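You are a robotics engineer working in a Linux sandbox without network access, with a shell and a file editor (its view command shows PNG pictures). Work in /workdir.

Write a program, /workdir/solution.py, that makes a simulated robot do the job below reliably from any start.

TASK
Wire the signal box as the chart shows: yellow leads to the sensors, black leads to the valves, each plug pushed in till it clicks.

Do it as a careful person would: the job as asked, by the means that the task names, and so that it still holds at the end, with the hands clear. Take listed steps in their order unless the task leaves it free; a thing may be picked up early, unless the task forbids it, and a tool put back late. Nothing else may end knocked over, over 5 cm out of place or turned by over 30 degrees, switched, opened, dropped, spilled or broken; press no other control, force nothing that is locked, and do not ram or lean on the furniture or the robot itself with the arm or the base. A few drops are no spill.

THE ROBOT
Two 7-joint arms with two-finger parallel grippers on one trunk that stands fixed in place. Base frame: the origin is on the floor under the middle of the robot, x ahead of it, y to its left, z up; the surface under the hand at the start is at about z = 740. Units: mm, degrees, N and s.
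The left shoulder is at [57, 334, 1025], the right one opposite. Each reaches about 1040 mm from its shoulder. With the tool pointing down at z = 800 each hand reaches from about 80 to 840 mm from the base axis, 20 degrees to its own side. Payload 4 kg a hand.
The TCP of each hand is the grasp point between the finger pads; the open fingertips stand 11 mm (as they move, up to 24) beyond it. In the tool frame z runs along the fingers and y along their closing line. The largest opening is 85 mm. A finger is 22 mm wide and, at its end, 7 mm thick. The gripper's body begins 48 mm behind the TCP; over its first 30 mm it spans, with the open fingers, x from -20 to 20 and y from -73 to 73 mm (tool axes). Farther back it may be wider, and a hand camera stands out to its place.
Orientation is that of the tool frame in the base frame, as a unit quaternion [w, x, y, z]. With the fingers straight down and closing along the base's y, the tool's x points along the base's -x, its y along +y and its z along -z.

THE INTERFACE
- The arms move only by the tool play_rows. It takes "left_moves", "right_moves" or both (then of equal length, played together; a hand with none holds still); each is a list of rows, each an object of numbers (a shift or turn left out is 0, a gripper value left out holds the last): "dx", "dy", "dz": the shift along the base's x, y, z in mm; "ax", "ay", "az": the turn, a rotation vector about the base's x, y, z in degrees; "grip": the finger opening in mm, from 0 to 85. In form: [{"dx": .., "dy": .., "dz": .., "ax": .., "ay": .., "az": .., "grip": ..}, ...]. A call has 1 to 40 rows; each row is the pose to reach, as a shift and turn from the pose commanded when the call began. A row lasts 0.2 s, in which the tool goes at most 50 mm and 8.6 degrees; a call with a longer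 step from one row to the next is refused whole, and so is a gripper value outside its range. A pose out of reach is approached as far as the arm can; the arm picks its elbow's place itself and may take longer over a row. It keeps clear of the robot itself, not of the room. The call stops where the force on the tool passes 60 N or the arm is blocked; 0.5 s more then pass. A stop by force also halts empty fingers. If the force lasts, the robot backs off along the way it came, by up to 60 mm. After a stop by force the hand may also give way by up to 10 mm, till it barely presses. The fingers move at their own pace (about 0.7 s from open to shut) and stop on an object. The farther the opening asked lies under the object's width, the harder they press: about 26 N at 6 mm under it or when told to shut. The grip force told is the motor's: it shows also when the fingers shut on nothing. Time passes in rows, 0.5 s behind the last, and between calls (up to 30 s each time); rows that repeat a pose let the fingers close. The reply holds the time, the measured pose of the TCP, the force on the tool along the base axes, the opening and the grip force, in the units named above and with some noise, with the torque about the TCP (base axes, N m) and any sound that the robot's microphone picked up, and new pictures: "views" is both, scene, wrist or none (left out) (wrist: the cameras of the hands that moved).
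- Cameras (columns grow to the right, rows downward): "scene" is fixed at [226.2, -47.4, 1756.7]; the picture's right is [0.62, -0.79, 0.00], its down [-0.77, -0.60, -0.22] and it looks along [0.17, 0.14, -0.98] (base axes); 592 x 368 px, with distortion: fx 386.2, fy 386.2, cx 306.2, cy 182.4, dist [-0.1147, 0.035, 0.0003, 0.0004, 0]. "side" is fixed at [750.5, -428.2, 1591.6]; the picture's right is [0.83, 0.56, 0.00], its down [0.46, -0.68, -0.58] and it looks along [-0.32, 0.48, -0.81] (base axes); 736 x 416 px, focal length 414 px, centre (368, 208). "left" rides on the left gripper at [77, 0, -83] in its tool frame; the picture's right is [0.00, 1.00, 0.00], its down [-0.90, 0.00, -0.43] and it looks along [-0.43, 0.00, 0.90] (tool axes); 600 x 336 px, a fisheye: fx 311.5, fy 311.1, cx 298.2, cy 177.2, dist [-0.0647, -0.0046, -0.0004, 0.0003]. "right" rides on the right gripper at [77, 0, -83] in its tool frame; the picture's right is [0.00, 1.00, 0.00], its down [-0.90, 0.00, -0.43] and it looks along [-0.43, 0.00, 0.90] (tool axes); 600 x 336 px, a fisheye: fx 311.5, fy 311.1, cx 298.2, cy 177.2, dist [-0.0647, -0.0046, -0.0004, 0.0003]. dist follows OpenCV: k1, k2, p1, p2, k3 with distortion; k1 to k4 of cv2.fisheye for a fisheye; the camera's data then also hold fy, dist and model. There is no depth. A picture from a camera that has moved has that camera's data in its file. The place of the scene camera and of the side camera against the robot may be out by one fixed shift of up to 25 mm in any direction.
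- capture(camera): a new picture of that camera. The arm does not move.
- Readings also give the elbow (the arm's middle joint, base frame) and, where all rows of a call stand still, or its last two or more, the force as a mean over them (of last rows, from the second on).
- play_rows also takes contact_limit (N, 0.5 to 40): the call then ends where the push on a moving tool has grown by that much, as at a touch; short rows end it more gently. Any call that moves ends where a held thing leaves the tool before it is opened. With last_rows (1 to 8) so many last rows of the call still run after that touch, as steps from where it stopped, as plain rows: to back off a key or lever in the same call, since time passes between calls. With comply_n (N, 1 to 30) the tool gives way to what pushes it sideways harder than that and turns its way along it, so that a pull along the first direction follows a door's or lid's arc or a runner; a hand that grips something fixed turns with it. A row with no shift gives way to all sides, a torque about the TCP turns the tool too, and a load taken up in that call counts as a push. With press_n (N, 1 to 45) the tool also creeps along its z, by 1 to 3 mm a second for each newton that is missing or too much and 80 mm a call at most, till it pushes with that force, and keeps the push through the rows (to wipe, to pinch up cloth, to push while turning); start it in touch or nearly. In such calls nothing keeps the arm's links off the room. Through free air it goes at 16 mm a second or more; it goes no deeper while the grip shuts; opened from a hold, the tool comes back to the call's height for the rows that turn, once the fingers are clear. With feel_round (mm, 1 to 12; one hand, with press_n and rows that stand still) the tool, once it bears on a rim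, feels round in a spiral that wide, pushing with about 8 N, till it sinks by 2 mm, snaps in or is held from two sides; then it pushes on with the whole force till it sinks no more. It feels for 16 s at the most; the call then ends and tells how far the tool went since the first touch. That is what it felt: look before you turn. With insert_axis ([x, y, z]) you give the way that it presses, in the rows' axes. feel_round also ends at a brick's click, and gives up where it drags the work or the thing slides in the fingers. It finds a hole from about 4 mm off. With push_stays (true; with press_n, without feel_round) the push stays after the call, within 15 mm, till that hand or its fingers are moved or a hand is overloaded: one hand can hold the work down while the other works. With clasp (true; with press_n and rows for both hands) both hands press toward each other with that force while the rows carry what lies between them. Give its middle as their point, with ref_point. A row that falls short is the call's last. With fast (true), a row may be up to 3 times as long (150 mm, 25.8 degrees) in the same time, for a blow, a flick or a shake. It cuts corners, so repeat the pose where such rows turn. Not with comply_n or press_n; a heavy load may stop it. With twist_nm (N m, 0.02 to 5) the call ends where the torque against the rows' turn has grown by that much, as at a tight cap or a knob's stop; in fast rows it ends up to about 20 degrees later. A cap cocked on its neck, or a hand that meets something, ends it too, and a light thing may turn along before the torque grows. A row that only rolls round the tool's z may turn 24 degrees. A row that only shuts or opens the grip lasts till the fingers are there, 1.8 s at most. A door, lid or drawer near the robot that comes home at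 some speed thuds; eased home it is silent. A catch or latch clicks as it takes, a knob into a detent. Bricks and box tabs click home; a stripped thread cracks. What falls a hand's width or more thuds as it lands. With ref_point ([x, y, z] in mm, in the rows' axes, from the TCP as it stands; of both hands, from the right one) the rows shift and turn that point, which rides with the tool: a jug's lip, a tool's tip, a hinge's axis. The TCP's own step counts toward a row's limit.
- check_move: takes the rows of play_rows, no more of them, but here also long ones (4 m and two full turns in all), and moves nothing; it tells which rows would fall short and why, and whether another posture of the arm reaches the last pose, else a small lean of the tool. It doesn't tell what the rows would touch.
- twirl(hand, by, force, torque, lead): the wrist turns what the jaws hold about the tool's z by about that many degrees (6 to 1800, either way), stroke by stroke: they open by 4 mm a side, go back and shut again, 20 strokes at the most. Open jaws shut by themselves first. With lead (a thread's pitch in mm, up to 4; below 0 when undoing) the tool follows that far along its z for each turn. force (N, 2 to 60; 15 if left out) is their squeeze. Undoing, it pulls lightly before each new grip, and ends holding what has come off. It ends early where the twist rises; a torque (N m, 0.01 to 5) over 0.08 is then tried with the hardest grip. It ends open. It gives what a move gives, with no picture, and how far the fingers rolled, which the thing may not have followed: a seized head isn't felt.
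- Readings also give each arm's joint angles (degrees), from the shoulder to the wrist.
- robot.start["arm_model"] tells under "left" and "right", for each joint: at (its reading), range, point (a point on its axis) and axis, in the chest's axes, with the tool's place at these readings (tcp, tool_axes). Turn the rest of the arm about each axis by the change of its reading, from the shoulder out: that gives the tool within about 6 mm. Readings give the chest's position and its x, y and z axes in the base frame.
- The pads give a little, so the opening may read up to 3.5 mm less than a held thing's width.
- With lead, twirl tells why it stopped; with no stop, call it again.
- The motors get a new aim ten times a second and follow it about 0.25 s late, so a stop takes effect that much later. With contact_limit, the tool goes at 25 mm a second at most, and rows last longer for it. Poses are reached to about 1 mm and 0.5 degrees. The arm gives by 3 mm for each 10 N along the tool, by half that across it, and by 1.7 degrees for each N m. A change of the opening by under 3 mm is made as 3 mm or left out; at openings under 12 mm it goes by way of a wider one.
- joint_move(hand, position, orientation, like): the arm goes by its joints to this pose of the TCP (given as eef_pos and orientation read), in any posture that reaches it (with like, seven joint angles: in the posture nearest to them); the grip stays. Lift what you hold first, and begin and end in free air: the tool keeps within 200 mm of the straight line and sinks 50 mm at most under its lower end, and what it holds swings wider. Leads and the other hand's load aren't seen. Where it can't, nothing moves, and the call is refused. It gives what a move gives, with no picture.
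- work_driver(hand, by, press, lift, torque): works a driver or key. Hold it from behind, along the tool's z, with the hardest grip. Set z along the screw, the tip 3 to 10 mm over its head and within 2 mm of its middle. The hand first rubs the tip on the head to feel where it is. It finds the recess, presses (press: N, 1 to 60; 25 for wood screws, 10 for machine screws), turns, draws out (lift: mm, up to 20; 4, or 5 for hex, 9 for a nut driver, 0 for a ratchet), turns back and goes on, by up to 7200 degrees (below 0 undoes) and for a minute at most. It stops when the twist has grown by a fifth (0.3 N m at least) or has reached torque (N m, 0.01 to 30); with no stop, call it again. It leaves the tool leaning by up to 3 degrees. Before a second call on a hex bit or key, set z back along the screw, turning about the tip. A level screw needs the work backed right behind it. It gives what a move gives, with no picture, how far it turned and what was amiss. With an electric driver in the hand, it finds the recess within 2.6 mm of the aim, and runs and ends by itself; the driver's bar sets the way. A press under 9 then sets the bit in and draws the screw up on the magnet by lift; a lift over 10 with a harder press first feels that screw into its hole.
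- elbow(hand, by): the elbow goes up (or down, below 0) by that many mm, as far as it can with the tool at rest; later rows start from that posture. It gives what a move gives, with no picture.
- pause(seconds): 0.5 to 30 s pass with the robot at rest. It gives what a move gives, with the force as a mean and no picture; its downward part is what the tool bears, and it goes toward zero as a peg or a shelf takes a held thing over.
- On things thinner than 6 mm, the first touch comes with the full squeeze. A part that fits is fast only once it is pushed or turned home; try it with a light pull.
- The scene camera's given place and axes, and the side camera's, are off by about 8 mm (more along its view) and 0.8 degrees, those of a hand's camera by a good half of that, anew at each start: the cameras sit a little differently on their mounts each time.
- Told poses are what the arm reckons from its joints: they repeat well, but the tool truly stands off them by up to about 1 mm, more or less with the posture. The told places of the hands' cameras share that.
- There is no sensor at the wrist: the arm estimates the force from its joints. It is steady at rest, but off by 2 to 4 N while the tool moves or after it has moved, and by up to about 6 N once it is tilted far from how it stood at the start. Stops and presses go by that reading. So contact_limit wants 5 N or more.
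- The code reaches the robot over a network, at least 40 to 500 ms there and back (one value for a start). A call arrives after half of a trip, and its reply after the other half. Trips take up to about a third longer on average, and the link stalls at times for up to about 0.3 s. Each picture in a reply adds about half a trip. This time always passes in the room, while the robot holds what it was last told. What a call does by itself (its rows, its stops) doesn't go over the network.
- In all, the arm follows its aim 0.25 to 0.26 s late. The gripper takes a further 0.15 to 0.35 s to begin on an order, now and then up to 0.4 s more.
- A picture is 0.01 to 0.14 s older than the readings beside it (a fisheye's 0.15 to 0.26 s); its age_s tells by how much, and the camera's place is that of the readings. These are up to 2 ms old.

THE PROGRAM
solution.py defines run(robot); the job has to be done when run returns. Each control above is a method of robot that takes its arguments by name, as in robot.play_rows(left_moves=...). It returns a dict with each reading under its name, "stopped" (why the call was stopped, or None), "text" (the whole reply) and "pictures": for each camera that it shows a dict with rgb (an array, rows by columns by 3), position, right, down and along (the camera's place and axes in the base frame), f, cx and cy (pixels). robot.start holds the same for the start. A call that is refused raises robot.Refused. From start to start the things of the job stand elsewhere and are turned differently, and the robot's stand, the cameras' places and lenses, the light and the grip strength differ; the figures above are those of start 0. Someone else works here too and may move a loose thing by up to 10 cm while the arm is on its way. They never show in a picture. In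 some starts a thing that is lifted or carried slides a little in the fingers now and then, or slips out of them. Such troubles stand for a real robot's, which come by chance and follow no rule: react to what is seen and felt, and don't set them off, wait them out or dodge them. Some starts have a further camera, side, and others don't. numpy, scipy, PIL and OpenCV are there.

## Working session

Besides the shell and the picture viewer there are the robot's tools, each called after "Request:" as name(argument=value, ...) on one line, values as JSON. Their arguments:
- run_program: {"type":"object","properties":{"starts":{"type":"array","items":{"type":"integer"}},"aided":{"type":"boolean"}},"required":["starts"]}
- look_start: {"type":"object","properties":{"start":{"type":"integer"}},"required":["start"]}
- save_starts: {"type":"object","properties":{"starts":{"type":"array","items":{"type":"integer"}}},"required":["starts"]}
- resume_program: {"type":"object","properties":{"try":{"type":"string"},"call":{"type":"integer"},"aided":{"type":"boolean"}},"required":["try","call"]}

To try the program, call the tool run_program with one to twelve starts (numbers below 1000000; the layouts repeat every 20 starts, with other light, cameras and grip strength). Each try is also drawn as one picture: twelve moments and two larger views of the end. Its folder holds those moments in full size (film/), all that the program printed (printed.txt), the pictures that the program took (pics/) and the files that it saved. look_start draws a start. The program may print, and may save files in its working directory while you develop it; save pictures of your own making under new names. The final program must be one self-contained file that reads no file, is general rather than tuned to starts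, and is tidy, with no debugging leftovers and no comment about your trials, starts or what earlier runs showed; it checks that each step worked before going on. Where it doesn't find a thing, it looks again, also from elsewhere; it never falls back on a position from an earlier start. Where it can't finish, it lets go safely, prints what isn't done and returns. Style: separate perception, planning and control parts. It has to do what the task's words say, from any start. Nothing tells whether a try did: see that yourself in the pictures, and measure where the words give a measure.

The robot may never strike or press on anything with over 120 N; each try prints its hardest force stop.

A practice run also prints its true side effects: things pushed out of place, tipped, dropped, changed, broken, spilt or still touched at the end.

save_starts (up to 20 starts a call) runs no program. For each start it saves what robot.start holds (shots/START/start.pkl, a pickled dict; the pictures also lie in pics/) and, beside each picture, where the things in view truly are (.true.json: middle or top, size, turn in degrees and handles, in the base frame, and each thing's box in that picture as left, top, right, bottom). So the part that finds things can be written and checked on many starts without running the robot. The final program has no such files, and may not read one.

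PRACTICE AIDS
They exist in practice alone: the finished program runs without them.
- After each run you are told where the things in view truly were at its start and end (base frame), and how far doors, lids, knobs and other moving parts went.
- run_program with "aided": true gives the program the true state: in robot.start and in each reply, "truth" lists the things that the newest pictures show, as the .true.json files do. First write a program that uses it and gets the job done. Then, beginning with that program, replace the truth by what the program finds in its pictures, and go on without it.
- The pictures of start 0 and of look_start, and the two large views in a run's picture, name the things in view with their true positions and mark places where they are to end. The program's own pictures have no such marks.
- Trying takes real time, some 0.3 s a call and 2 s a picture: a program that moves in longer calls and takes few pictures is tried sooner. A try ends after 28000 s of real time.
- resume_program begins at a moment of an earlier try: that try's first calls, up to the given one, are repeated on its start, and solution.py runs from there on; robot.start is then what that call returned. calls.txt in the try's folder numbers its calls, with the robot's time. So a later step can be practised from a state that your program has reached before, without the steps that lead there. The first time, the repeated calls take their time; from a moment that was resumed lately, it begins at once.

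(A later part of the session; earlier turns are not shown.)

```bash
cd /workdir; cat src/a_base.py; cat src/z_dev.py; cat sv.py; cat cv.py
```

```text
"""Wires the signal box as its chart shows.

The hand cameras find the rail of sensors, box and valves, are calibrated on
its sockets, and read the chart. Then, plug by plug: survey the bench, trace
which plugs share a lead, pick one up, and push it in till it clicks.

Lengths are in mm, angles in degrees, forces in N. The file has four parts:
the models of the things, perception, planning and control.
"""
import contextlib
import itertools
from dataclasses import dataclass, replace
from functools import cached_property, lru_cache

import cv2
import numpy as np
from scipy import ndimage, optimize, special
from scipy.spatial.transform import Rotation

# =============================================================================
# Models: the rail, the plugs and the gripper
# =============================================================================

HANDS = ("left", "right")
COLOURS = ("yellow", "black")
UP = np.array([0.0, 0.0, 1.0])

# Places of the sockets along the rail, to the left of the box's middle one.
SOCKETS = np.array([330, 280, 230, 180, 120, 80, 40, 0, -40, -80, -120, -190, -250, -310.0])
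DEVICES = {"yellow": (0, 1, 2, 3), "black": (11, 12, 13)}
PORTS = {"yellow": (4, 5, 6, 7), "black": (8, 9, 10)}
BENCH_Z = 740.0
BENCH_DEPTH = 335.0         # before the sockets
SOCKET_HEIGHT = 42.0        # over the bench
RAIL_TOP = 24.5             # over the sockets

# A plug is measured along its axis from the middle of its barrel.
BARREL_RADIUS = 6.5
BARREL_END = 11.3
COLLAR_END = 17.5
PIN_END = 26.5
BOOT_END = -21.5
PLUG_SHAPE = ((BOOT_END, -11.4, -BARREL_END, COLLAR_END, 17.6, PIN_END), (3.0, 4.5, 6.5, 6.2, 1.8, 1.8))
CABLE_RADIUS = 2.2
CABLE_LENGTH = 415.0

FINGER_HALF_WIDTH = 11.0
WIDE_OPEN = 85.0


def unit(vector):
    return vector / np.linalg.norm(vector, axis=-1, keepdims=True)


def distances(first, second):
    """From each of the first points to each of the second, seen from above."""
    return np.linalg.norm(first[:, None, :2] - second[None, :, :2], axis=-1)


def wrap(angle):
    return (angle + 180.0) % 360.0 - 180.0


def frame(yaw=0.0, pitch=0.0, roll=0.0):
    """Axes (ahead, left, up) as columns; a positive pitch raises the first."""
    (cy, cp, cr), (sy, sp, sr) = np.cos(np.radians([yaw, pitch, roll])), np.sin(np.radians([yaw, pitch, roll]))
    return np.array([[cy * cp, -sy * cr - cy * sp * sr, sy * sr - cy * sp * cr],
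                     [sy * cp, cy * cr - sy * sp * sr, -cy * sr - sy * sp * cr],
                     [sp, cp * sr, cp * cr]])


def bearing(vector):
    return np.degrees(np.arctan2(vector[1], vector[0]))


def tool_frame(yaw=0.0, pitch=0.0, roll=0.0):
    """Axes of a tool that points down, its camera behind it; pitch swings it ahead."""
    return frame(yaw, pitch, roll) * [-1.0, 1.0, -1.0]


def fingertip(opening):
    """How far the fingertips stand beyond the TCP."""
    return 24.3 - 13.3 * (opening / 85.0) ** 2.6


@lru_cache(None)
def finger_hulls(opening):
    """Corners of convex hulls round the fingers and their links, in tool axes."""
    tip, half = fingertip(opening), opening / 2
    pad = ((half, tip), (half + 7.5, tip), (half, tip - 38), (half + 15, tip - 20), (half + 15, tip - 38))
    links = ((half + 1, tip - 37), (half + 13, tip - 37), (half + 32, tip - 46),
             (half + 34, tip - 58), (12, -75), (42, -75))
    return [np.array([(x, side * y, z) for x in (-reach, reach) for y, z in outline])
            for side in (1, -1) for reach, outline in ((FINGER_HALF_WIDTH, pad), (19, links))]


@lru_cache(None)
def finger_undersides(opening):
    """Points 1.5 mm apart on what the fingers and their links show from their tips, in tool axes."""
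    x, y = np.mgrid[-18.75:19:1.5, 0.75:34:1.5].reshape(2, -1)
    pad = (abs(x) < FINGER_HALF_WIDTH) & (y < 15)
    back = np.where(pad, np.interp(y, (7.5, 15), (0, 20)), np.interp(y, (13, 32), (37, 46)))
    return np.vstack([np.c_[x, side * (opening / 2 + y), fingertip(opening) - back] for side in (1, -1)])


@dataclass
class Rail:
    """The row of sockets. Its own axes: ahead (into them), left, up from the middle one."""
    origin: np.ndarray
    yaw: float

    @cached_property
    def axes(self):
        return frame(self.yaw)

    @property
    def bench(self):
        return self.origin[2] - SOCKET_HEIGHT

    def point(self, ahead, left, up=0.0):
        return self.origin + np.stack(np.broadcast_arrays(ahead, left, up), -1) @ self.axes.T

    def local(self, points):
        return (points - self.origin) @ self.axes

    def socket(self, index):
        return self.point(0.0, SOCKETS[index])

    def seated(self, index):
        """The plug as it sits in that socket."""
        return Plug(self.point(-COLLAR_END, SOCKETS[index]), self.yaw, socket=index)


@dataclass(eq=False)
class Plug:
    centre: np.ndarray
    yaw: float
    pitch: float = 0.0
    score: float = 1.0
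    socket: int = None

    @cached_property
    def axes(self):
        return frame(self.yaw, self.pitch)

    def point(self, ahead, left=0.0, up=0.0):
        return self.centre + np.stack(np.broadcast_arrays(ahead, left, up), -1) @ self.axes.T

    @cached_property
    def balls(self):
        """Its shape, as rows of x, y, z and radius."""
        stations = np.arange(BOOT_END, PIN_END)
        return np.c_[self.point(stations), np.interp(stations, *PLUG_SHAPE)]


@dataclass
class Pose:
    """A hand's TCP and its tool axes (as columns)."""
    tcp: np.ndarray
    tool: np.ndarray

    def shifted(self, by):
        return Pose(self.tcp + by, self.tool)

    def place(self, points):
        """Where these points in tool axes are in the room."""
        return self.tcp + points @ self.tool.T


@dataclass
class Hold:
    """How a plug sits in a hand: its centre in tool axes, and the tool's pitch against it."""
    centre: np.ndarray
    pitch: float

    def pose(self, plug, roll=0.0):
        """The hand's pose that brings the held plug there, rolled about the plug's axis."""
        tool = frame(plug.yaw, plug.pitch, roll) @ tool_frame(pitch=self.pitch)
        return Pose(plug.centre - tool @ self.centre, tool)


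@dataclass(eq=False)
class Lead:
    """Two plugs, and where their cable lies on the bench from the first to the second."""
    colour: str
    plugs: tuple
    cable: np.ndarray
    doubt: float = 0.0
    drift: float = 2.0      # how far its plugs are likely to have moved since

    def cable_from(self, plug):
        return self.cable if plug is self.plugs[0] else self.cable[::-1]

    @property
    def sockets(self):
        return [plug.socket for plug in self.plugs if plug.socket is not None]

    def balls(self, but=None):
        """Its shape as in Plug.balls, but for one plug and the cable next to it. It hangs down from the sockets."""
        cable = self.cable if but is None else self.cable_from(but)[10:]
        drop = np.zeros(len(cable))
        for plug in self.plugs:
            if plug.socket is not None:
                away = distances(cable, plug.centre[None])[:, 0]
                drop = np.maximum(drop, np.interp(away, (60, 200), (SOCKET_HEIGHT - 2 * CABLE_RADIUS, 0)))
        return np.vstack([np.c_[cable + drop[:, None] * UP, np.full(len(cable), CABLE_RADIUS)],
                          *(plug.balls for plug in self.plugs if plug is not but)])


@dataclass(frozen=True)
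class Wire:
    """One row of the chart."""
    colour: str
    sockets: tuple




# ---- development only ----
import pickle, traceback, os
_LOG = []; _CALLS = []; _NOTES = []
def _fmt(x):
    if isinstance(x, np.ndarray): return "[" + " ".join("%.1f" % v for v in x.ravel()) + "]"
    if isinstance(x, (float, np.floating)): return "%.2f" % x
    return str(x)
def log(*a): _LOG.append("%3d " % len(_CALLS) + " ".join(map(_fmt, a))); open("log.txt", "a").write(_LOG[-1] + "\n")
def _plain(x):
    if isinstance(x, View):
        return dict(kind="View", png=cv2.imencode(".png", x.rgb.astype(np.uint8))[1], focal=x.focal, middle=x.middle, lens=x.lens, told_axes=x.told_axes,
                    pose=_plain(x.pose), opening=x.opening, axes=x.axes, position=x.position, rail=_plain(x.rail))
    if hasattr(x, "__dataclass_fields__"): return dict(kind=type(x).__name__, **{k: _plain(getattr(x, k)) for k in x.__dataclass_fields__})
    if isinstance(x, dict): return {k: _plain(v) for k, v in x.items()}
    if isinstance(x, (list, tuple)): return type(x)(_plain(v) for v in x)
    return x
def note(tag, **k):
    with open("notes.pkl", "ab") as f: pickle.dump(dict(tag=tag, call=len(_CALLS), truths=[c.get("truth") for c in _CALLS[-4:]], **_plain(k)), f)
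class _Rec:
    def __init__(s, r): s.r = r; s.start = r.start; s.Refused = r.Refused
    def __getattr__(s, n):
        def f(**k):
            out = getattr(s.r, n)(**k)
            _CALLS.append({a: b for a, b in out.items() if a not in ("pictures", "arm_model")}); _CALLS[-1]["args"] = k
            if out.get("stopped"): log("stopped", out["stopped"])
            if out.get("heard") and str(out["heard"]) != "snap": log("HEARD", out["heard"])
            return out
        return f
_run = run
def run(robot):
    try: _run(_Rec(robot))
    except Exception: log(traceback.format_exc()); print(traceback.format_exc()[-600:])
    pickle.dump(_CALLS, open("calls.pkl", "wb"))
    print("time", _CALLS[-1].get("time"), "snaps", sum("SEATED" in l for l in _LOG), "blocked", sum("BLOCKED" in l for l in _LOG), "pops", sum("HEARD" in l for l in _LOG), "troubles", sum("TROUBLE" in l for l in _LOG))
from dev import *
# sv.py cols run:call,call[:centre] ...   (top views of surveys with the leads found)
ims=[]
for a in sys.argv[2:]:
  run,cs,*rest=a.split(':'); cs=range(*map(int,cs.split('-'))) if '-' in cs else [int(c) for c in cs.split(',')]
  for n in notes(run,['survey'],cs):
    im=drawleads(n['views'][:8],n['leads'],-360,450)
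    if rest: mid=int(rest[0]); im=im[:,max(450-mid-250,0):450-mid+250].copy()
    cv2.putText(im,run.split('start')[1]+':%d'%n['call'],(3,im.shape[0]-5),0,.5,(0,255,255),1); ims.append(im)
grid(ims,int(sys.argv[1]))
from dev import *
# cv.py run:call,call ...  close views and clutter maps, with what the planner now makes of them
import collections,time
M.log=lambda *a:None
def show(n,r):
    st=pickle.load(open('shots/%d/start.pkl'%(int(r.split('start')[1])%20),'rb')); RR=[M.Reach(st,h) for h in M.HANDS]
    V=n['views']; tug=n['tag']=='tug'; p=n['plug'] if tug else (n['seen'] or n['guess']); rail=V[0].rail
    R=RR[n.get('hand','right')=='right']; t0=time.time()
    about=n["lead"][10] if tug else p.centre
    b=M.BenchMap(V,n['seated'],about,210 if tug else 110)
    if not tug: p=M.find_again(b,n['colour'],n['guess']) or p
    cable,tint=M.follow_cable(b,n['colour'],n['lead'],p)
    C=M.Clutter(b,p,cable); W=120 if tug else 75; S=132/W
    yaw=M.bearing(n['lead'][6]-n['lead'][20]) if tug else p.yaw; ref=M.Plug(about,yaw)
    A,L=np.meshgrid(np.arange(W,-W,-1/S),np.arange(W,-W,-1/S),indexing='ij'); P=ref.point(A,L)
    out=[(255*(v.sample(v.rgb,P)/255)**.7)[...,::-1].astype(np.uint8).copy() for v in V[:3:2]]
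    px=lambda Q:((W-((Q-about)@ref.axes)[...,1::-1])*S).round().astype(np.int32)
    if tug:
        G=list(M.pulling_grips(R,rail,C,p,cable,tint)); cost,pull=M.choose_pull(R,RR,rail,C,G,p,n.get('socket',11)); g=pull and pull[1]
        marks=[(g.way[0],g.opening),(g.pose,g.opening),(pull[2],g.opening)] if pull else []
        txt='%.1f g%.1f'%(cost,g.cost) if g else 'none'
    else:
        g=M.choose_grasp(R,rail,C,p,cable,tint,n['socket']); txt='%.1f p%d sc%.2f'%(g.cost,g.hold.pitch if g.hold else 99,p.score)
        marks=[(g.way[0],g.opening),(g.way[-1],g.opening),(g.pose,g.opening if g.pose is g.way[-1] else M.COMB_OPENING)] if g.hold else []
    for hang in (True,False):
        h=C.heights(P,hang); im=cv2.applyColorMap((h*6).clip(0,255).astype(np.uint8),cv2.COLORMAP_JET); im[h<.5]=255
        for q in px(cable)[::3]: cv2.circle(im,tuple(q.tolist()),1,(0,0,0),-1)
        for s in(1,-1):
            cv2.polylines(im,[px(p.point(np.array(M.PLUG_SHAPE[0]),s*np.array(M.PLUG_SHAPE[1])))],False,(0,0,0))
            for (m,o),col in zip(marks,((0,160,0),(255,0,255),(0,0,255))): k=o/2; cv2.polylines(im,[px(m.place(np.c_[[-11,11,11,-11.],s*np.array([k,k,k+7.5,k+7.5]),[24]*4]))],True,col)
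        cv2.putText(im,r.split('start')[1]+':%d'%n['call'] if hang else txt,(3,15),0,.5,(0,0,0),1); out.append(im)
    print(r,n['call'],n['tag'],txt,'%.1fs'%(time.time()-t0))
    return out
if __name__=='__main__':
    ims=[]
    for a in sys.argv[1:]:
        r,cs=a.split(':'); cs=range(*map(int,cs.split('-'))) if '-' in cs else [int(c) for c in cs.split(',')]
        for n in notes(r,['close','tug'],cs): ims+=show(n,r)
    grid(ims,8 if len(ims)>16 else 4)
```

```bash
cd /workdir; grep -v -e " down " -e " width " runs/017_start2005/log.txt | cut -c1-150 | head -110 | grep -v -e plan -e " push " ; python sv.py 3 017_start2005:0-480
```

```text
  0 rail 0.85
  0 STRAIGHTEN left [134.2 -42.1 85.2 91.3 41.9 92.2 131.3]
  2 [-73.3 36.2 -90.5 86.5 36.2 93.3 165.0]
 12 left 65 [580.5 89.4 781.8] -0.05
 22 right 62 [581.3 89.9 782.6] -0.10
 23 [(0, 5), (1, 7), (2, 4), (3, 6), (9, 11), (10, 12), (8, 13)] 0.49
 27 survey 8 [] [8.7, 9.2, 8.7, 7.9, 9.6, 7.8, 7.4]
 28 STEP black [-39.0 -76.0] -6.05 to 11 right 0.00
 31 grasp 0.00 21.00 -1.00 0.00 from [-0.0 0.0] score 0.89 6.49 -0.00
 45 SEATED 11
 49 survey 8 [] [9.1, 7.7, 8.1, 7.6, 17.9, 7.7, 7.4]
 50 STEP black [-23.0 -20.0] 5.95 to 9 left 0.56
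 53 grasp 0.00 21.00 -1.00 2.00 from [-0.0 0.0] score 0.84 6.50 -0.00
 67 SEATED 9
 71 survey 8 [] [9.0, 8.2, 8.0, 7.6, 7.8, 7.7]
 72 STEP yellow [-113.0 126.0] -0.05 to 0 left 0.00
 75 grasp 0.00 21.00 -1.00 0.00 from [-0.0 0.0] score 0.90 6.50 -0.00
 89 SEATED 0
 91 survey 4 [] [7.3, 8.7, 8.9, 6.1, 8.0, 8.0]
 92 STEP yellow [-111.0 87.0] -42.05 to 5 left 0.00
 95 grasp 0.00 21.00 -1.00 0.00 from [-0.0 0.0] score 0.90 6.51 -0.00
109 SEATED 5
111 survey 4 [] [7.2, 7.3, 9.0, 7.8, 7.6]
112 STEP yellow [-54.0 104.0] -36.05 to 4 left 0.00
115 grasp 2.67 21.00 -1.00 0.00 from [-0.0 8.0] score 0.91 6.50 -0.00
132 SEATED 4
134 survey 4 [] [8.7, 7.9, 6.6, 7.5, 7.6]
135 STEP yellow [-17.0 206.0] -18.05 to 2 left 4.76
138 grasp 0.40 21.00 -4.50 18.00 from [-0.0 0.0] score 0.86 6.50 -0.00
152 SEATED 2
154 survey 4 [] [8.9, 8.3, 8.0, 7.5]
155 STEP black [-89.0 -172.0] -30.05 to 10 right 0.00
158 grasp 3.85 21.00 -1.00 2.00 from [0.0 15.0] score 0.82 6.51 0.00
172 SEATED 10
174 survey 4 [] [9.6, 7.6, 7.4, 7.7]
175 STEP black [-96.0 -265.0] -42.05 to 12 right 0.00
178 grasp 3.42 13.00 -1.00 0.00 from [-30.5 -0.2] score 0.84 6.47 -0.00
183 combed [-0.9 0.0 -0.1] [-2.9 0.7 -0.5]
196 SEATED 12
198 survey 4 [] [9.0, 7.8, 7.4]
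199 STEP yellow [-51.0 61.0] 29.95 to 3 left 0.00
202 grasp 3.07 21.00 -4.50 0.00 from [-0.0 -8.0] score 0.87 6.50 -0.00
216 SEATED 3
220 survey 8 [] [15.1, 7.7, 7.7]
221 STEP yellow [-15.0 -28.0] 23.95 to 6 right 8.27
224 grasp 23.90 17.00 -8.00 33.17 from [-4.2 0.0] score 0.84 10.22 -15.17
224 BLOCKED there is no room for the fingers
230 TUG left 7.28 6.21 [-118.3 71.0] [-159.8 -17.6] to [-234.7 -12.5]
235 stopped stopped in row 24 (left hand): the force on the tool changed by as much as was asked; the commanded pose now lies on the row's line, as fa
240 survey 4 [] [10.4, 7.8, 7.8]
241 STEP yellow [-79.0 -68.0] -12.05 to 6 left 0.00
244 grasp 6.39 13.00 -1.00 11.85 from [-46.3 0.5] score 0.79 8.66 -9.85
249 combed [0.5 0.2 0.2] [-2.2 -0.6 0.0]
255 HEARD pop
256 TROUBLE the left hand does not get where it is sent
258 gaps {0: -0.5, 5: 0.0, 2: 0.0, 4: 0.0, 3: 0.5, 6: None, 9: None, 11: -1.0, 10: -0.5, 12: -1.0}
264 survey 12 [] [8.6, 7.8, 18.0, 7.4]
265 STEP yellow [-28.0 -1.0] 5.95 to 6 left 0.00
268 grasp 4.47 13.00 -1.00 -0.00 from [-37.3 1.0] score 0.88 6.51 0.00
273 combed [0.1 0.0 0.3] [0.3 -1.5 0.1]
283 SEATED 6
289 survey 12 ['black'] [7.6, 25.0, 7.7]
290 STEP yellow [-49.0 279.0] 23.95 to 7 left 0.00
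293 grasp 0.00 21.00 -1.00 0.00 from [-0.0 0.0] score 0.89 6.50 -0.00
307 SEATED 7
313 survey 12 ['black'] [16.2, 25.0, 7.0]
314 STEP yellow [-43.0 343.0] 53.95 to 1 left 1.76
317 grasp 7.80 9.00 -1.00 14.00 from [-71.9 0.2] score 0.67 6.50 0.00
317 BLOCKED there is no room for the fingers
322 TUG left 5.68 1.68 [-79.8 1.6] [-88.7 275.0] to [-105.2 250.0]
336 survey 12 ['black'] [9.8, 25.0, 7.6]
337 STEP yellow [-37.0 332.0] 53.95 to 1 left 4.46
340 grasp 9.12 13.00 -1.00 20.00 from [-50.6 -0.0] score 0.73 6.50 -0.00
340 BLOCKED there is no room for the fingers
345 TUG left 4.22 1.78 [-49.7 -0.2] [-68.7 291.8] to [-87.8 245.5]
359 survey 12 ['black'] [6.5, 25.0, 7.5]
360 STEP yellow [-16.0 304.0] 35.95 to 1 left 40.00
360 BLOCKED no hand can bring the plug to its socket from there
365 TUG left 1.02 0.23 [-35.6 0.2] [-46.3 283.1] to [-76.1 279.9]
379 survey 12 ['black'] [15.5, 25.0, 7.5]
380 STEP yellow [-27.0 311.0] 35.95 to 1 left 6.19
383 grasp 6.90 17.00 -8.00 16.00 from [-0.0 0.0] score 0.84 6.51 -0.00
```

View /workdir/tmp/a.png

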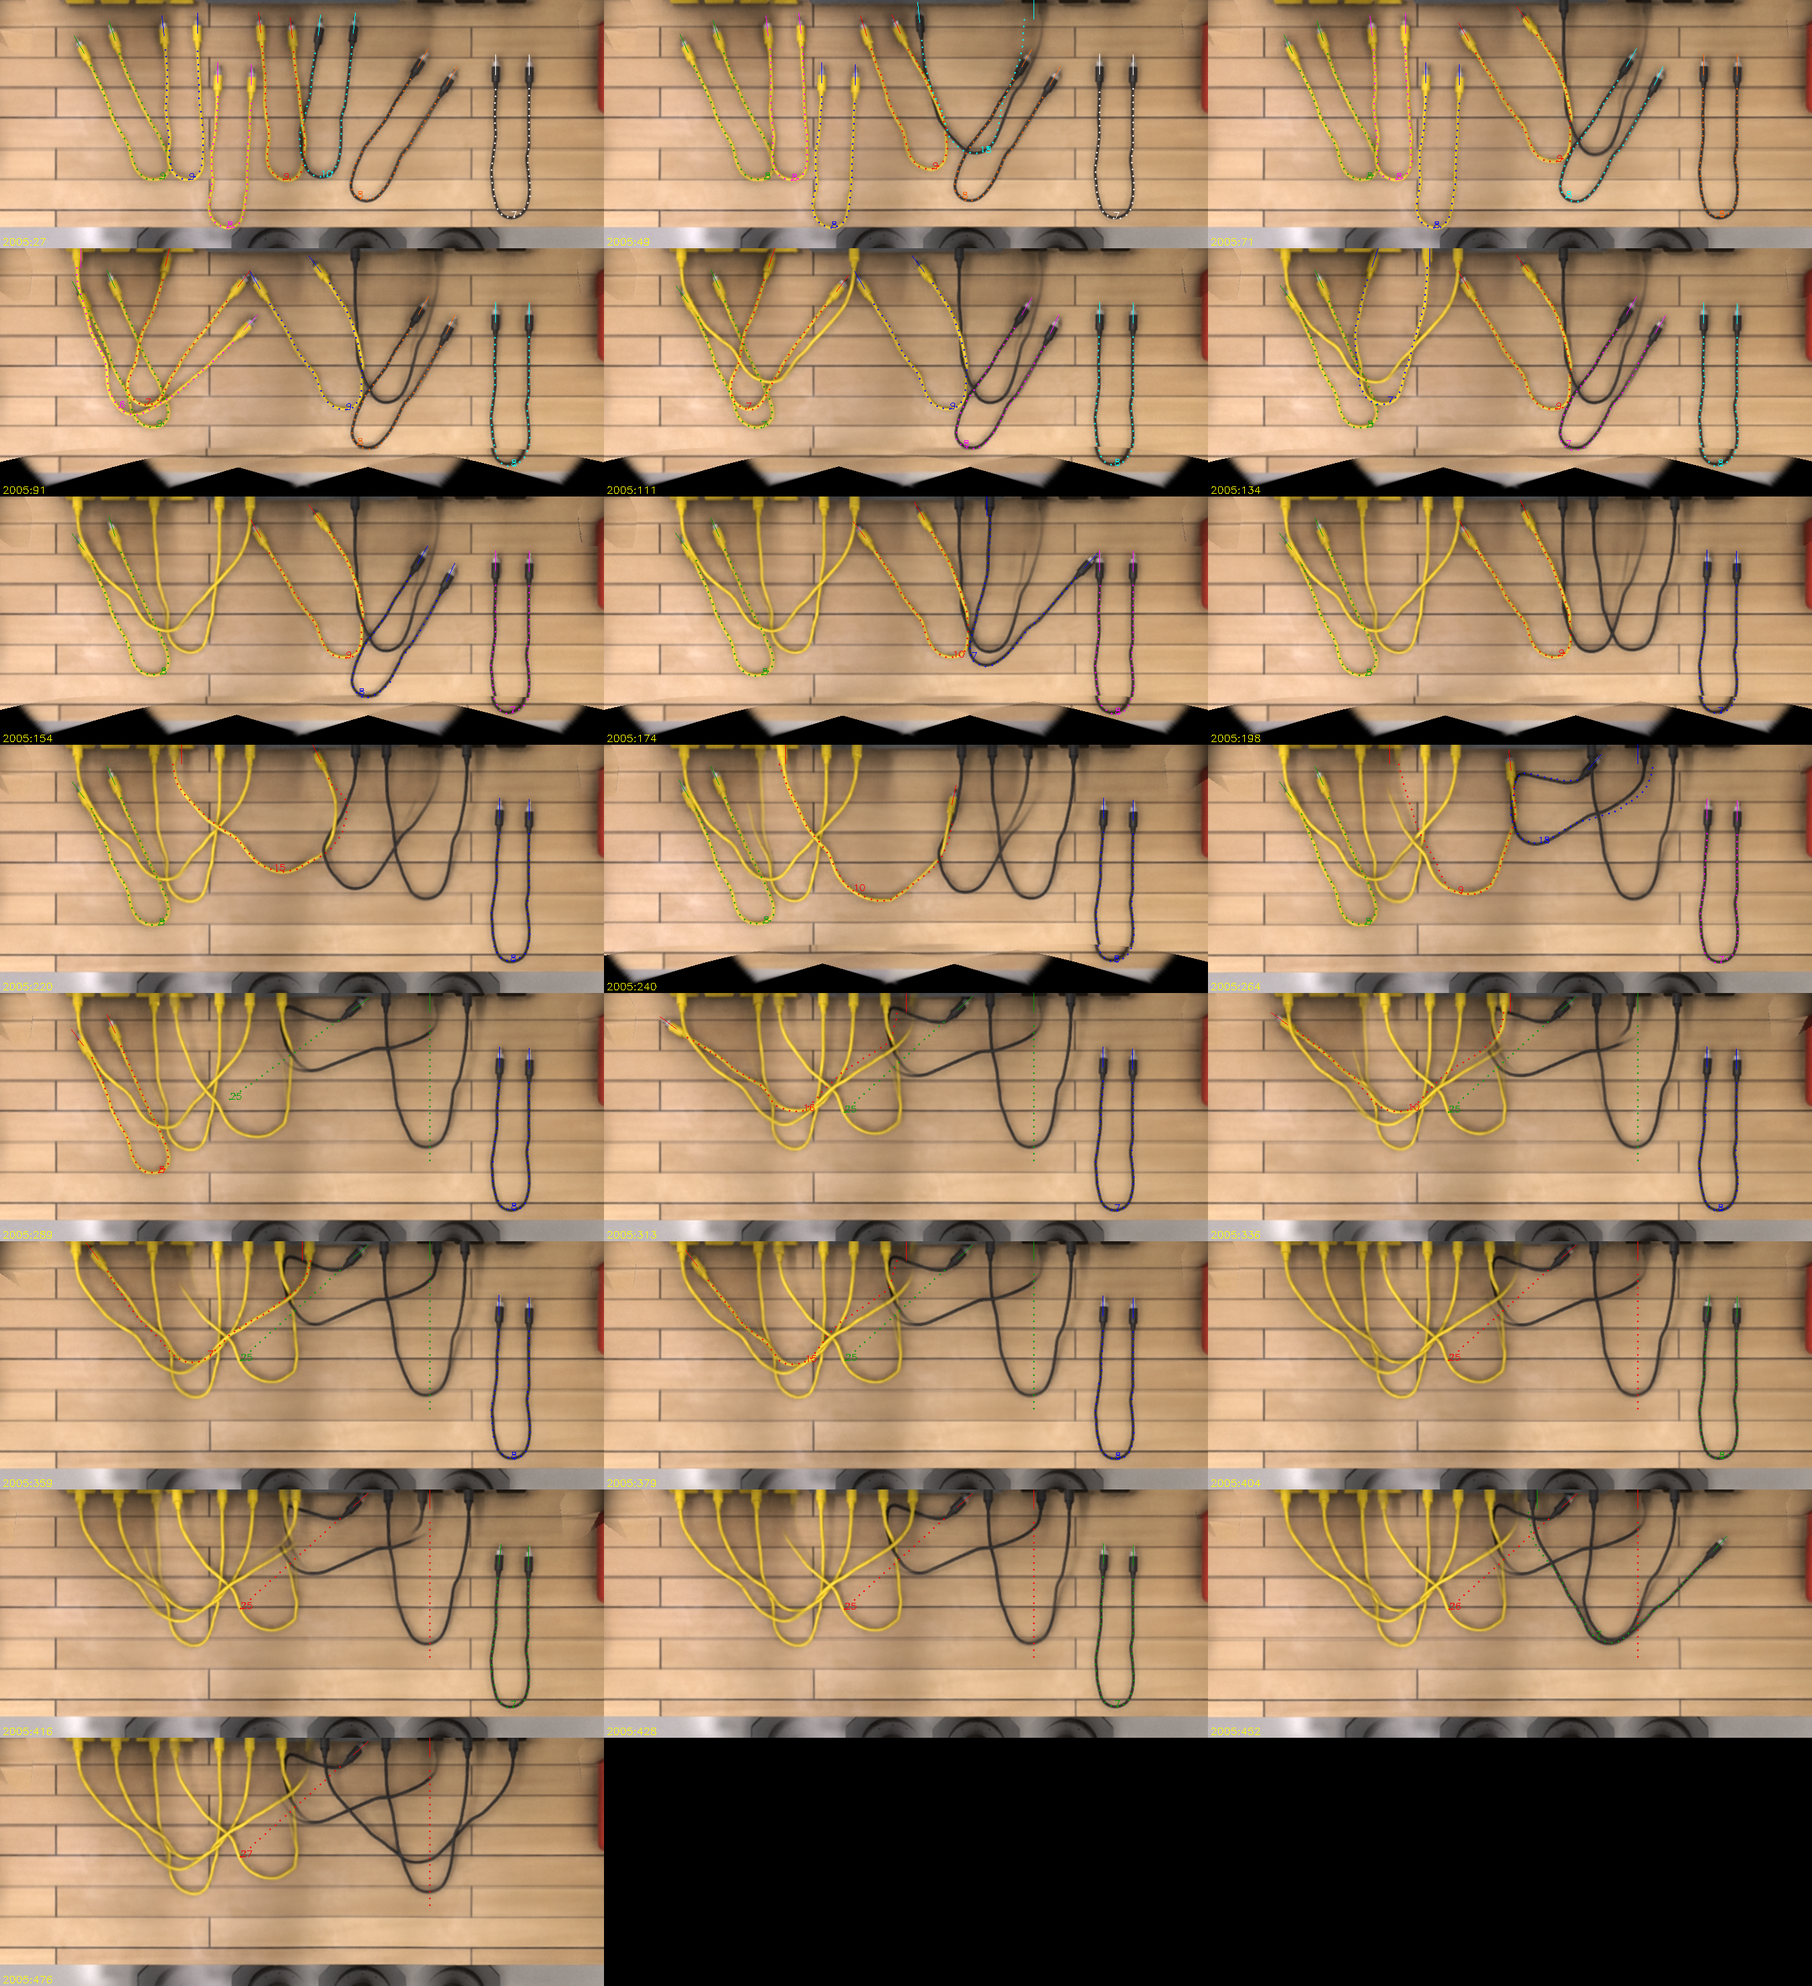

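```bash
cd /workdir; cat src/d_leads.py
```

```text
class BenchMap:
    """A part of the bench from above, a cell to the mm, as some views show it past the seated plugs."""
    STRIDE = 8      # cells between those whose pixels are worked out in full

    def __init__(self, views, seated, about=None, radius=None):
        self.views, self.rail = views, views[0].rail
        self.seated = np.vstack([np.empty((0, 4)), *(self.rail.seated(socket).balls for socket in seated)])
        self.corner, self.shape = np.array([0.0, 520.0]), (420, 1040)
        if about is not None:
            self.corner, self.shape = self.rail.local(about)[:2].round() + radius, (2 * radius, 2 * radius)

    def cell(self, points):
        return self.corner - self.rail.local(points)[..., :2]

    def point(self, cells, height, rail=None):
        return (rail or self.rail).point(*np.moveaxis(self.corner - cells, -1, 0), height - SOCKET_HEIGHT)

    def read(self, layer, points, outside=0.0):
        return ndimage.map_coordinates(layer, np.moveaxis(self.cell(points), -1, 0), order=1, cval=outside)

    def lookup(self, view, height):
        """For each cell at that height: its pixel, how finely it is seen, and whether bench lies behind it."""
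        rows, columns = self.shape
        cells = np.mgrid[:rows + self.STRIDE:self.STRIDE, :columns + self.STRIDE:self.STRIDE]
        plane = self.point(np.moveaxis(cells, 0, -1), height, view.rail)
        rays = view.position - plane
        behind = view.rail.local(view.shadow(plane, view.rail.bench))[..., 0]
        coarse = np.dstack([view.project(plane), 200 * rays[..., 2] / (rays ** 2).sum(-1), behind])
        fine = cv2.warpAffine(coarse.astype(np.float32), self.STRIDE * np.eye(2, 3), (columns, rows))
        return fine[..., :2].copy(), fine[..., 2], fine[..., 3] < -2

    def blend(self, tint, height, favourite=None):
        """That tint at that height, each cell from the views that see it best; NaN where none does."""
        total, weights = 0.0, np.float32(1e-12)
        for view in self.views:
            pixels, fineness, on_bench = self.lookup(view, height)
            weight = cv2.remap(view.sharp * view.beside(self.seated), pixels, None, cv2.INTER_LINEAR) * fineness ** 8
            weight *= 1e3 if view is favourite else 1
            total = total + weight * on_bench * cv2.remap(view.tints[tint], pixels, None, cv2.INTER_LINEAR)
            weights = weights + weight
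        return np.where(weights > 1e-6, total / weights, np.float32(np.nan))


class Clutter:
    """How high the things on a bench map stand, but for one plug and its cable.

    A place in the air counts as taken if it has a lead's colour in every view that can see it,
    and a place on the bench also if no view shows it.
    """
    LOW = 15.0

    def __init__(self, bench, plug, cable):
        self.bench = bench
        own = np.vstack([plug.balls, np.c_[cable, np.full(len(cable), CABLE_RADIUS + 0.4)]])
        layers = [np.dstack([np.maximum(view.tints[colour], view.tints["metal"]) for colour in COLOURS]
                            + [view.clear * view.beside(own)]) for view in bench.views]
        shown = sum(cv2.remap(view.clear, bench.lookup(view, 0.0)[0], None, cv2.INTER_LINEAR) for view in bench.views)
        self.maps = np.array([CABLE_RADIUS * (shown < 0.5)] * 2, np.float32)
        for height in np.arange(CABLE_RADIUS, SOCKET_HEIGHT + 3, 3.0):
            least, witnesses = np.ones(bench.shape + (2,), np.float32), 0
            for view, layer in zip(bench.views, layers):
                pixels, _, on_bench = bench.lookup(view, height)
                seen = cv2.remap(layer, pixels, None, cv2.INTER_LINEAR)
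                usable = on_bench & (seen[..., 2] > 0.5)
                least[usable] = np.minimum(least, seen[..., :2])[usable]
                witnesses = witnesses + usable
            self.maps[:1 + (height < self.LOW), (least.max(-1) > 0.6) & (witnesses > (height > CABLE_RADIUS))] = height
        for cell, radius in zip(bench.cell(bench.seated[:, :3]).round().astype(int), bench.seated[:, 3]):
            for layer in self.maps:
                cv2.circle(layer, cell[::-1].tolist(), round(radius + 1), SOCKET_HEIGHT + radius + 6, -1)

    def heights(self, points, hanging=True):
        """Over the bench at these points, with or without the cables that hang in the air."""
        return self.bench.read(self.maps[0 if hanging else 1], points, outside=CABLE_RADIUS)

    def cover(self, place, ahead, aside, hanging=True):
        """How much of a box round a place is taken, as lengths of cable across it."""
        cells = place.point(*np.mgrid[ahead[0]:ahead[1]:2.0, -aside:aside + 1:2.0].reshape(2, -1))
        return (self.heights(cells, hanging) > 1).sum() / (2.2 * aside)


@lru_cache(None)
def plug_patterns(yaw):
    """Weights that answer to a plug of that heading on a bench map: on its colour, and on metal."""
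    rows, columns = np.mgrid[-34:35, -34:35]
    ahead, left, _ = np.moveaxis(np.dstack([-rows, -columns, 0 * rows]) @ frame(yaw), -1, 0)

    def zone(rear, front, inner, outer):
        inside = (np.clip(np.minimum(ahead - rear, front - ahead) + 0.5, 0, 1)
                  * np.clip(np.minimum(abs(left) - inner, outer - abs(left)) + 0.5, 0, 1))
        return (inside / inside.sum()).astype(np.float32)

    return np.array([0.3 * zone(-10, 10, -1, 3) + 0.6 * zone(-10, 10, 3, 6) + 0.35 * zone(-22, -12, -1, 2.5)
                     + 0.1 * zone(-33, -22, -1, 2) - 0.4 * zone(-11, 14, 8.5, 12) - 0.25 * zone(-28, -15, 6, 9)
                     - 0.25 * zone(14, 20, -1, 6) - 0.3 * zone(20, 30, -1, 6),
                     0.5 * zone(13, 19, -1, 4) - 0.5 * zone(5, 25, 11, 15) - 0.25 * zone(-10, 10, -1, 6)])


def find_plugs(bench, colour):
    """The plugs of that colour that lie on a bench map, the plainest first."""
    layers = np.nan_to_num([bench.blend(tint, BARREL_RADIUS) for tint in (colour, "metal")])
    blobs = cv2.blur(layers[0], (9, 9)) - 0.6 * cv2.blur(layers[0], (35, 35))
    cells = np.argwhere(blobs > max(0.25, np.partition(blobs.ravel(), -5000)[-5000]))
    yaws = np.arange(-180, 180, 6)
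    patterns = np.array([plug_patterns(yaw) for yaw in yaws])
    margin = patterns.shape[-1] // 2
    windows = np.lib.stride_tricks.sliding_window_view(np.pad(layers, ((0, 0),) + ((margin, margin),) * 2),
                                                       patterns.shape[1:])[0]
    answers = np.vstack([np.tensordot(windows[tuple(part.T)], patterns, ((1, 2, 3),) * 2)
                         for part in np.array_split(cells, 10)])
    scores, plugs, spine = answers.max(1), [], np.arange(-15, 16, 3)
    for index in np.argsort(-scores)[:(scores > 0.75).sum()]:
        plug = Plug(bench.point(cells[index], BARREL_RADIUS), yaws[answers[index].argmax()] + bench.rail.yaw,
                    score=scores[index])
        on_bench = bench.rail.local(plug.centre)[0] > -BENCH_DEPTH
        if on_bench and all(distances(plug.point(spine), other.point(spine)).min() > 8 for other in plugs):
            plugs.append(plug)
    return plugs


def trace_cable(tint, start, heading, tails):
    """Follows a cable from a cell of a map for its whole length.

    tails holds (cell, heading into the plug, length of cable) for the plugs that it may end in.
    Gives for each the cost of the best smooth path to it, and that path.
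    """
    step, kept = 5.0, 2000
    miss = np.where(np.isnan(tint), 0.4, 1 - np.clip(cv2.GaussianBlur(np.nan_to_num(tint), (0, 0), 1.1) / 0.6, 0, 1))
    turns = np.radians([-28, -18, -10, -4, 0, 4, 10, 18, 28])
    bend = 1.2 * np.abs(turns) + 3 * turns ** 2
    places, angles, costs = np.array([start]), np.array([heading]), np.zeros(1)
    history, ends = [], [(np.inf, 0, 0)] * len(tails)
    for count in range(1, int((max(length for _, _, length in tails) + 50) / step)):
        parents = np.repeat(np.arange(len(costs)), len(turns))
        angles = (angles[:, None] + turns).ravel()
        stride = step * np.c_[np.cos(angles), np.sin(angles)]
        places = places[parents] + stride
        costs = (costs[:, None] + bend).ravel()
        for probe in (places, places - stride / 2):
            costs += 0.5 * ndimage.map_coordinates(miss, probe.T, order=1, cval=1.0)
        order = np.argsort(costs)[:4 * kept]
        state = (places[order] / 1.5).round() @ [1e6, 1e3] + (np.degrees(angles[order]) % 360 / 8).round()
        order = order[np.sort(np.unique(state, return_index=True)[1])[:kept]]
        places, angles, costs = places[order], angles[order], costs[order]
        history.append((places, parents[order]))
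        for index, (cell, into, length) in enumerate(tails):
            slack = abs(count * step - length)
            if slack <= 50:
                total = (costs + 0.3 * np.linalg.norm(places - cell, axis=1) + 4 * (1 - np.cos(angles - into))
                         + 0.2 * max(slack - 6, 0))
                ends[index] = min(ends[index], (total.min(), count, total.argmin()))
    results = []
    for cost, count, node in ends:
        path = []
        for places, parents in reversed(history[:count]):
            path.append(places[node])
            node = parents[node]
        results.append((cost, np.array([start] + path[::-1])))
    return results


def possible_leads(bench, colour, plugs):
    """The lead that each two of these plugs would make; a doubt near 8 means that it is seen."""
    def heading(start, end):
        return np.arctan2(*(bench.cell(end) - bench.cell(start))[::-1])

    leads, common = {}, bench.blend(colour, CABLE_RADIUS)
    for first, plug in enumerate(plugs):
        tint, boot, centre, length = common, plug.point(BOOT_END), plug.centre, CABLE_LENGTH
        if plug.socket is not None:
            # Its cable starts in the air, so one camera alone has to say where that is seen.
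            view = min(bench.views, key=lambda view: np.linalg.norm(view.position - plug.point(-170)))
            tint = bench.blend(colour, CABLE_RADIUS, favourite=view)
            boot, centre = (view.shadow(point, view.rail.bench + CABLE_RADIUS) for point in (boot, centre))
            length += (boot - plug.point(BOOT_END)) @ plug.axes[:, 0] - 6
        others = {index: other for index, other in enumerate(plugs) if other is not plug and other.socket is None}
        if not others:
            continue
        tails = [(bench.cell(other.point(BOOT_END)), heading(other.point(BOOT_END), other.centre), length)
                 for other in others.values()]
        for second, (cost, path) in zip(others, trace_cable(tint, bench.cell(boot), heading(centre, boot), tails)):
            key = min(first, second), max(first, second)
            if cost > 22:       # the cable was lost; most likely it runs straight back from both plugs
                back = BOOT_END - np.arange(0, CABLE_LENGTH / 2, 5)
                path = bench.cell(np.vstack([plug.point(back), plugs[second].point(back[::-1])]))
            if key not in leads or cost < leads[key].doubt:
                leads[key] = Lead(colour, (plug, plugs[second]), bench.point(path, CABLE_RADIUS), cost)
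    return list(leads.values())


def surprise(lead, earlier):
    """How unlike any of the earlier leads this one lies; with none, how unlike a fresh one."""
    if not earlier:
        first, second = lead.plugs
        spacing = np.linalg.norm(first.centre - second.centre)
        return min(abs(spacing - 50) / 10 + abs(wrap(first.yaw - second.yaw)) / 20, 4)
    moves = [np.linalg.norm([new.centre - old.centre for new, old in zip(lead.plugs, plugs)], axis=1) / other.drift
             for other in earlier if other.sockets == lead.sockets for plugs in (other.plugs, other.plugs[::-1])]
    return min([1.2 * np.log1p(move ** 2).sum() for move in moves] + [20.0])


def find_leads(bench, colour, anchors, loose, earlier):
    """The leads that hang on these seated plugs, and that many more with both plugs loose, as far as seen.

    Of all ways to pair up the plugs, it takes the one with the plainest plugs and cables and the least change.
    """
    def faintness(lead, plain):
        return sum(20 * max(plain - plug.score, 0) for plug in lead.plugs if plug.socket is None)

    @lru_cache(None)
    def overlap(first, second):
        return max((distances(first.cable, second.cable).min(1) < 3.5).sum() - 12, 0) / 5

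    def fits(lead, choice):
        return (not any(plug in other.plugs for plug in lead.plugs for other in choice)
                and (lead.sockets or sum(not other.sockets for other in choice) < loose))

    def doubt(lead):
        margin = merits[best] - max(merit for choice, merit in merits.items() if lead not in choice)
        return min(lead.doubt, 25) + faintness(lead, 1.05) + max(8 - margin, 0)

    leads = possible_leads(bench, colour, anchors + find_plugs(bench, colour)[:len(anchors) + 2 * loose + 7])
    gains = {lead: 48 - min(lead.doubt, 25) - surprise(lead, earlier) - faintness(lead, 1.25) for lead in leads}
    merits = {(): 0.0}
    for lead in sorted(leads, key=gains.get)[-30:]:
        merits |= {choice + (lead,): merit + gains[lead] - sum(overlap(lead, other) for other in choice)
                   for choice, merit in merits.items() if fits(lead, choice)}
    best = max(merits, key=merits.get)
    return [replace(lead, doubt=doubt(lead)) for lead in best]


def plug_edges(plug, view):
    """Points on the edge of a plug's coloured part as that camera sees it, and the way out at each."""
    along = plug.axes[:, 0]
    sight = unit(plug.centre - view.position)
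    across = unit(np.cross(along, sight))
    near = np.cross(along, across)
    edges = []      # along, across, toward the camera; then the way out: along, across
    for side in (1, -1):
        edges += [(s, side * np.interp(s, *PLUG_SHAPE), 0, 0, side) for s in (*np.linspace(-9, 9, 7), -15, -17, -19)]
        edges += [(BARREL_END, side * t, np.sqrt(40 - t * t), 1, 0) for t in (0.7, 2.1, 3.5)]
        edges += [(-BARREL_END, side * 5.4, -3.0 * np.sign(sight @ along), -0.8, side * 0.6)]
    edges = np.array(edges)
    out = edges[:, 3:] @ np.array([along, across])
    return plug.centre + edges[:, :3] @ np.array([along, across, near]), unit(out - np.outer(out @ sight, sight))


def edge_contrast(views, colour, plug):
    """How well the views show a plug's outline at that place (up to 1)."""
    contrasts = []
    for view in views:
        points, out = plug_edges(plug, view)
        contrasts.append(np.subtract(*view.sample(view.tints[colour], np.array([points - 1.2 * out, points + 1.2 * out]))))
    return np.mean(contrasts)


def settle_plug(views, colour, plug, propped):
    """Moves a plug onto the nearest edges in close views, taken one after the other.

    It lies flat on the bench unless it is propped up on something. Gives it as it lay in the last view,
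    scored by its edge contrast, and how far it rolled from view to view.
    """
    roll = 0.0
    for search in (3.0, 3.0, 2.0, 1.2)[not propped:]:
        steps = np.arange(-search, search + 0.01, 0.1)[:, None]
        slopes, offsets, weights = [], [], []
        for age, view in enumerate(reversed(views)):
            then = replace(plug, centre=plug.point(0.0, -age * roll))
            points, out = plug_edges(then, view)
            drop = np.subtract(*(view.sample(view.shades[colour], points + (steps + gap)[..., None] * out)
                                 for gap in (-0.6, 0.6)))
            drop *= np.exp(-(steps / search) ** 2 / 4)
            crest = np.maximum(drop - 0.7 * drop.max(0), 0) + 1e-9
            offsets.append((crest * steps).sum(0) / crest.sum(0))
            weights.append(np.clip(drop.max(0) / 0.4, 0, 1) ** 2)
            way, lever = out @ plug.axes, np.radians((points - then.centre) @ plug.axes[:, 0])
            slopes.append(np.c_[way, lever[:, None] * way[:, 1:], -age * way[:, 1], np.ones(len(way))])
        slopes, offsets, weights = np.vstack(slopes), np.hstack(offsets), np.hstack(weights)
        # The unknowns: the shift along the plug's axes, its yaw, pitch and roll, and how far the edges are blurred out.
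        usual = np.array([0, 0, views[0].rail.bench + BARREL_RADIUS - plug.centre[2], 0, -plug.pitch, -roll, 0])
        stiffness = 0.7 / np.array([10, 10, 6, 20, 20, 0.03, 0.5] if propped else [10, 10, 0.15, 20, 0.1, 0.3, 0.5])
        change = optimize.least_squares(lambda x: np.r_[weights * (slopes @ x - offsets), stiffness * (x - usual)],
                                        np.zeros(7), loss="cauchy", f_scale=0.4).x
        plug = Plug(plug.point(*change[:3]), plug.yaw + change[3], plug.pitch + change[4])
        roll += change[5]
    score = np.mean([edge_contrast([view], colour, replace(plug, centre=plug.point(0.0, -age * roll)))
                     for age, view in enumerate(reversed(views))])
    return replace(plug, score=score), abs(roll)


def fit_plug(views, colour, guess):
    """The best that settle_plug makes of some places round a guess; it counts as flat unless it is plainly not."""
    def merit(fit):
        return fit[0].score - 0.05 * fit[1]

    flat = max((settle_plug(views, colour, Plug(guess.point(ahead), guess.yaw + turn), False)
                for ahead in (0, -4, 4) for turn in (0, -12, 12, -24, 24)), key=merit)
    propped = max((settle_plug(views, colour, Plug(flat[0].point(0.0, 0.0, up), flat[0].yaw, pitch), True)
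                   for up, pitch in ((0, 0), (3, -14), (3, 14), (6, 0), (7, -22), (7, 22))), key=merit)
    # The end of the barrel is hard to see from behind, which makes plugs seem to dip.
    plug = replace(propped[0], pitch=propped[0].pitch + 2.5)
    plain = abs(plug.pitch) > 4 and plug.centre[2] > views[0].rail.bench + 8 and merit(propped) > merit(flat) - 0.01
    return (plug, propped[1]) if plain else flat


def find_again(bench, colour, plug):
    """A plug as close views show it, or None if it does not lie still and plain near where it was seen."""
    def change(found):
        return np.linalg.norm((found.centre - plug.centre)[:2]) + 0.25 * abs(wrap(found.yaw - plug.yaw))

    near = [found for found in find_plugs(bench, colour) if change(found) < 22]
    if not near:
        return None
    found, roll = fit_plug(bench.views, colour, min(near, key=lambda found: change(found) - 20 * found.score))
    return found if found.score > 0.45 and roll < 0.8 else None


def follow_cable(bench, colour, cable, plug):
    """The first stretch of a cable, a point to the mm, moved to where close views now show it.

    Also gives for each point a doubt (0 to 1) whether the cable is there, and without another one beside it.
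    """
    stations = np.arange(0, 200.0)
    lengths = np.r_[0, np.linalg.norm(np.diff(cable, axis=0), axis=1).cumsum()]
    path = np.transpose([np.interp(stations, lengths, values) for values in cable.T])
    path += np.outer(1 - stations / 200, plug.point(BOOT_END) - path[0]) * [1, 1, 0]
    path[:, 2] = bench.rail.bench + np.interp(stations, (0, 45), (BARREL_RADIUS, CABLE_RADIUS))
    sideways = np.cross(UP, unit(ndimage.gaussian_filter1d(np.gradient(path, axis=0), 4, axis=0)))
    shifts = np.arange(-4, 4.1, 0.25)
    tint = np.nan_to_num(bench.blend(colour, CABLE_RADIUS + 1))
    seen = ndimage.gaussian_filter(bench.read(tint, path[:, None] + shifts[:, None] * sideways[:, None]), (5, 5))
    best = ndimage.gaussian_filter1d(shifts[(seen - 0.006 * shifts ** 2).argmax(1)], 3)
    path += best[:, None] * sideways
    across, widths = path[:, None] + np.arange(-5.5, 6)[:, None] * sideways[:, None], np.full(len(path), np.inf)
    for view in bench.views:
        width = np.minimum(view.sample(view.tints[colour], across) / 0.7, 1).sum(1)
        widths = np.minimum(widths, np.where(view.sample(view.clear, across).min(1) > 0.5, width, np.inf))
    return path, np.interp(widths, (1.3, 3.3, 6, 8.5), (1, 0, 0, 1))


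def seating(views, colour, socket):
    """How far the plug in a socket stands out from home, or None if there is none. Its cable may pull it askew."""
    def contrast(view, gap, yaw, pitch):
        centre = view.rail.socket(socket) - (COLLAR_END + gap) * frame(view.rail.yaw + yaw, pitch)[:, 0]
        return edge_contrast([view], colour, Plug(centre, view.rail.yaw + yaw, pitch))

    nearest = sorted(views, key=lambda view: np.linalg.norm(view.position - view.rail.socket(socket)))[:2]
    best, gap = max((np.mean([contrast(view, gap, yaw, pitch) for view in nearest]), gap)
                    for gap, yaw, pitch in itertools.product(np.arange(-1.5, 10, 0.5), range(-6, 7, 3), (-4, 0, 4)))
    return gap if best > 0.32 else None
```

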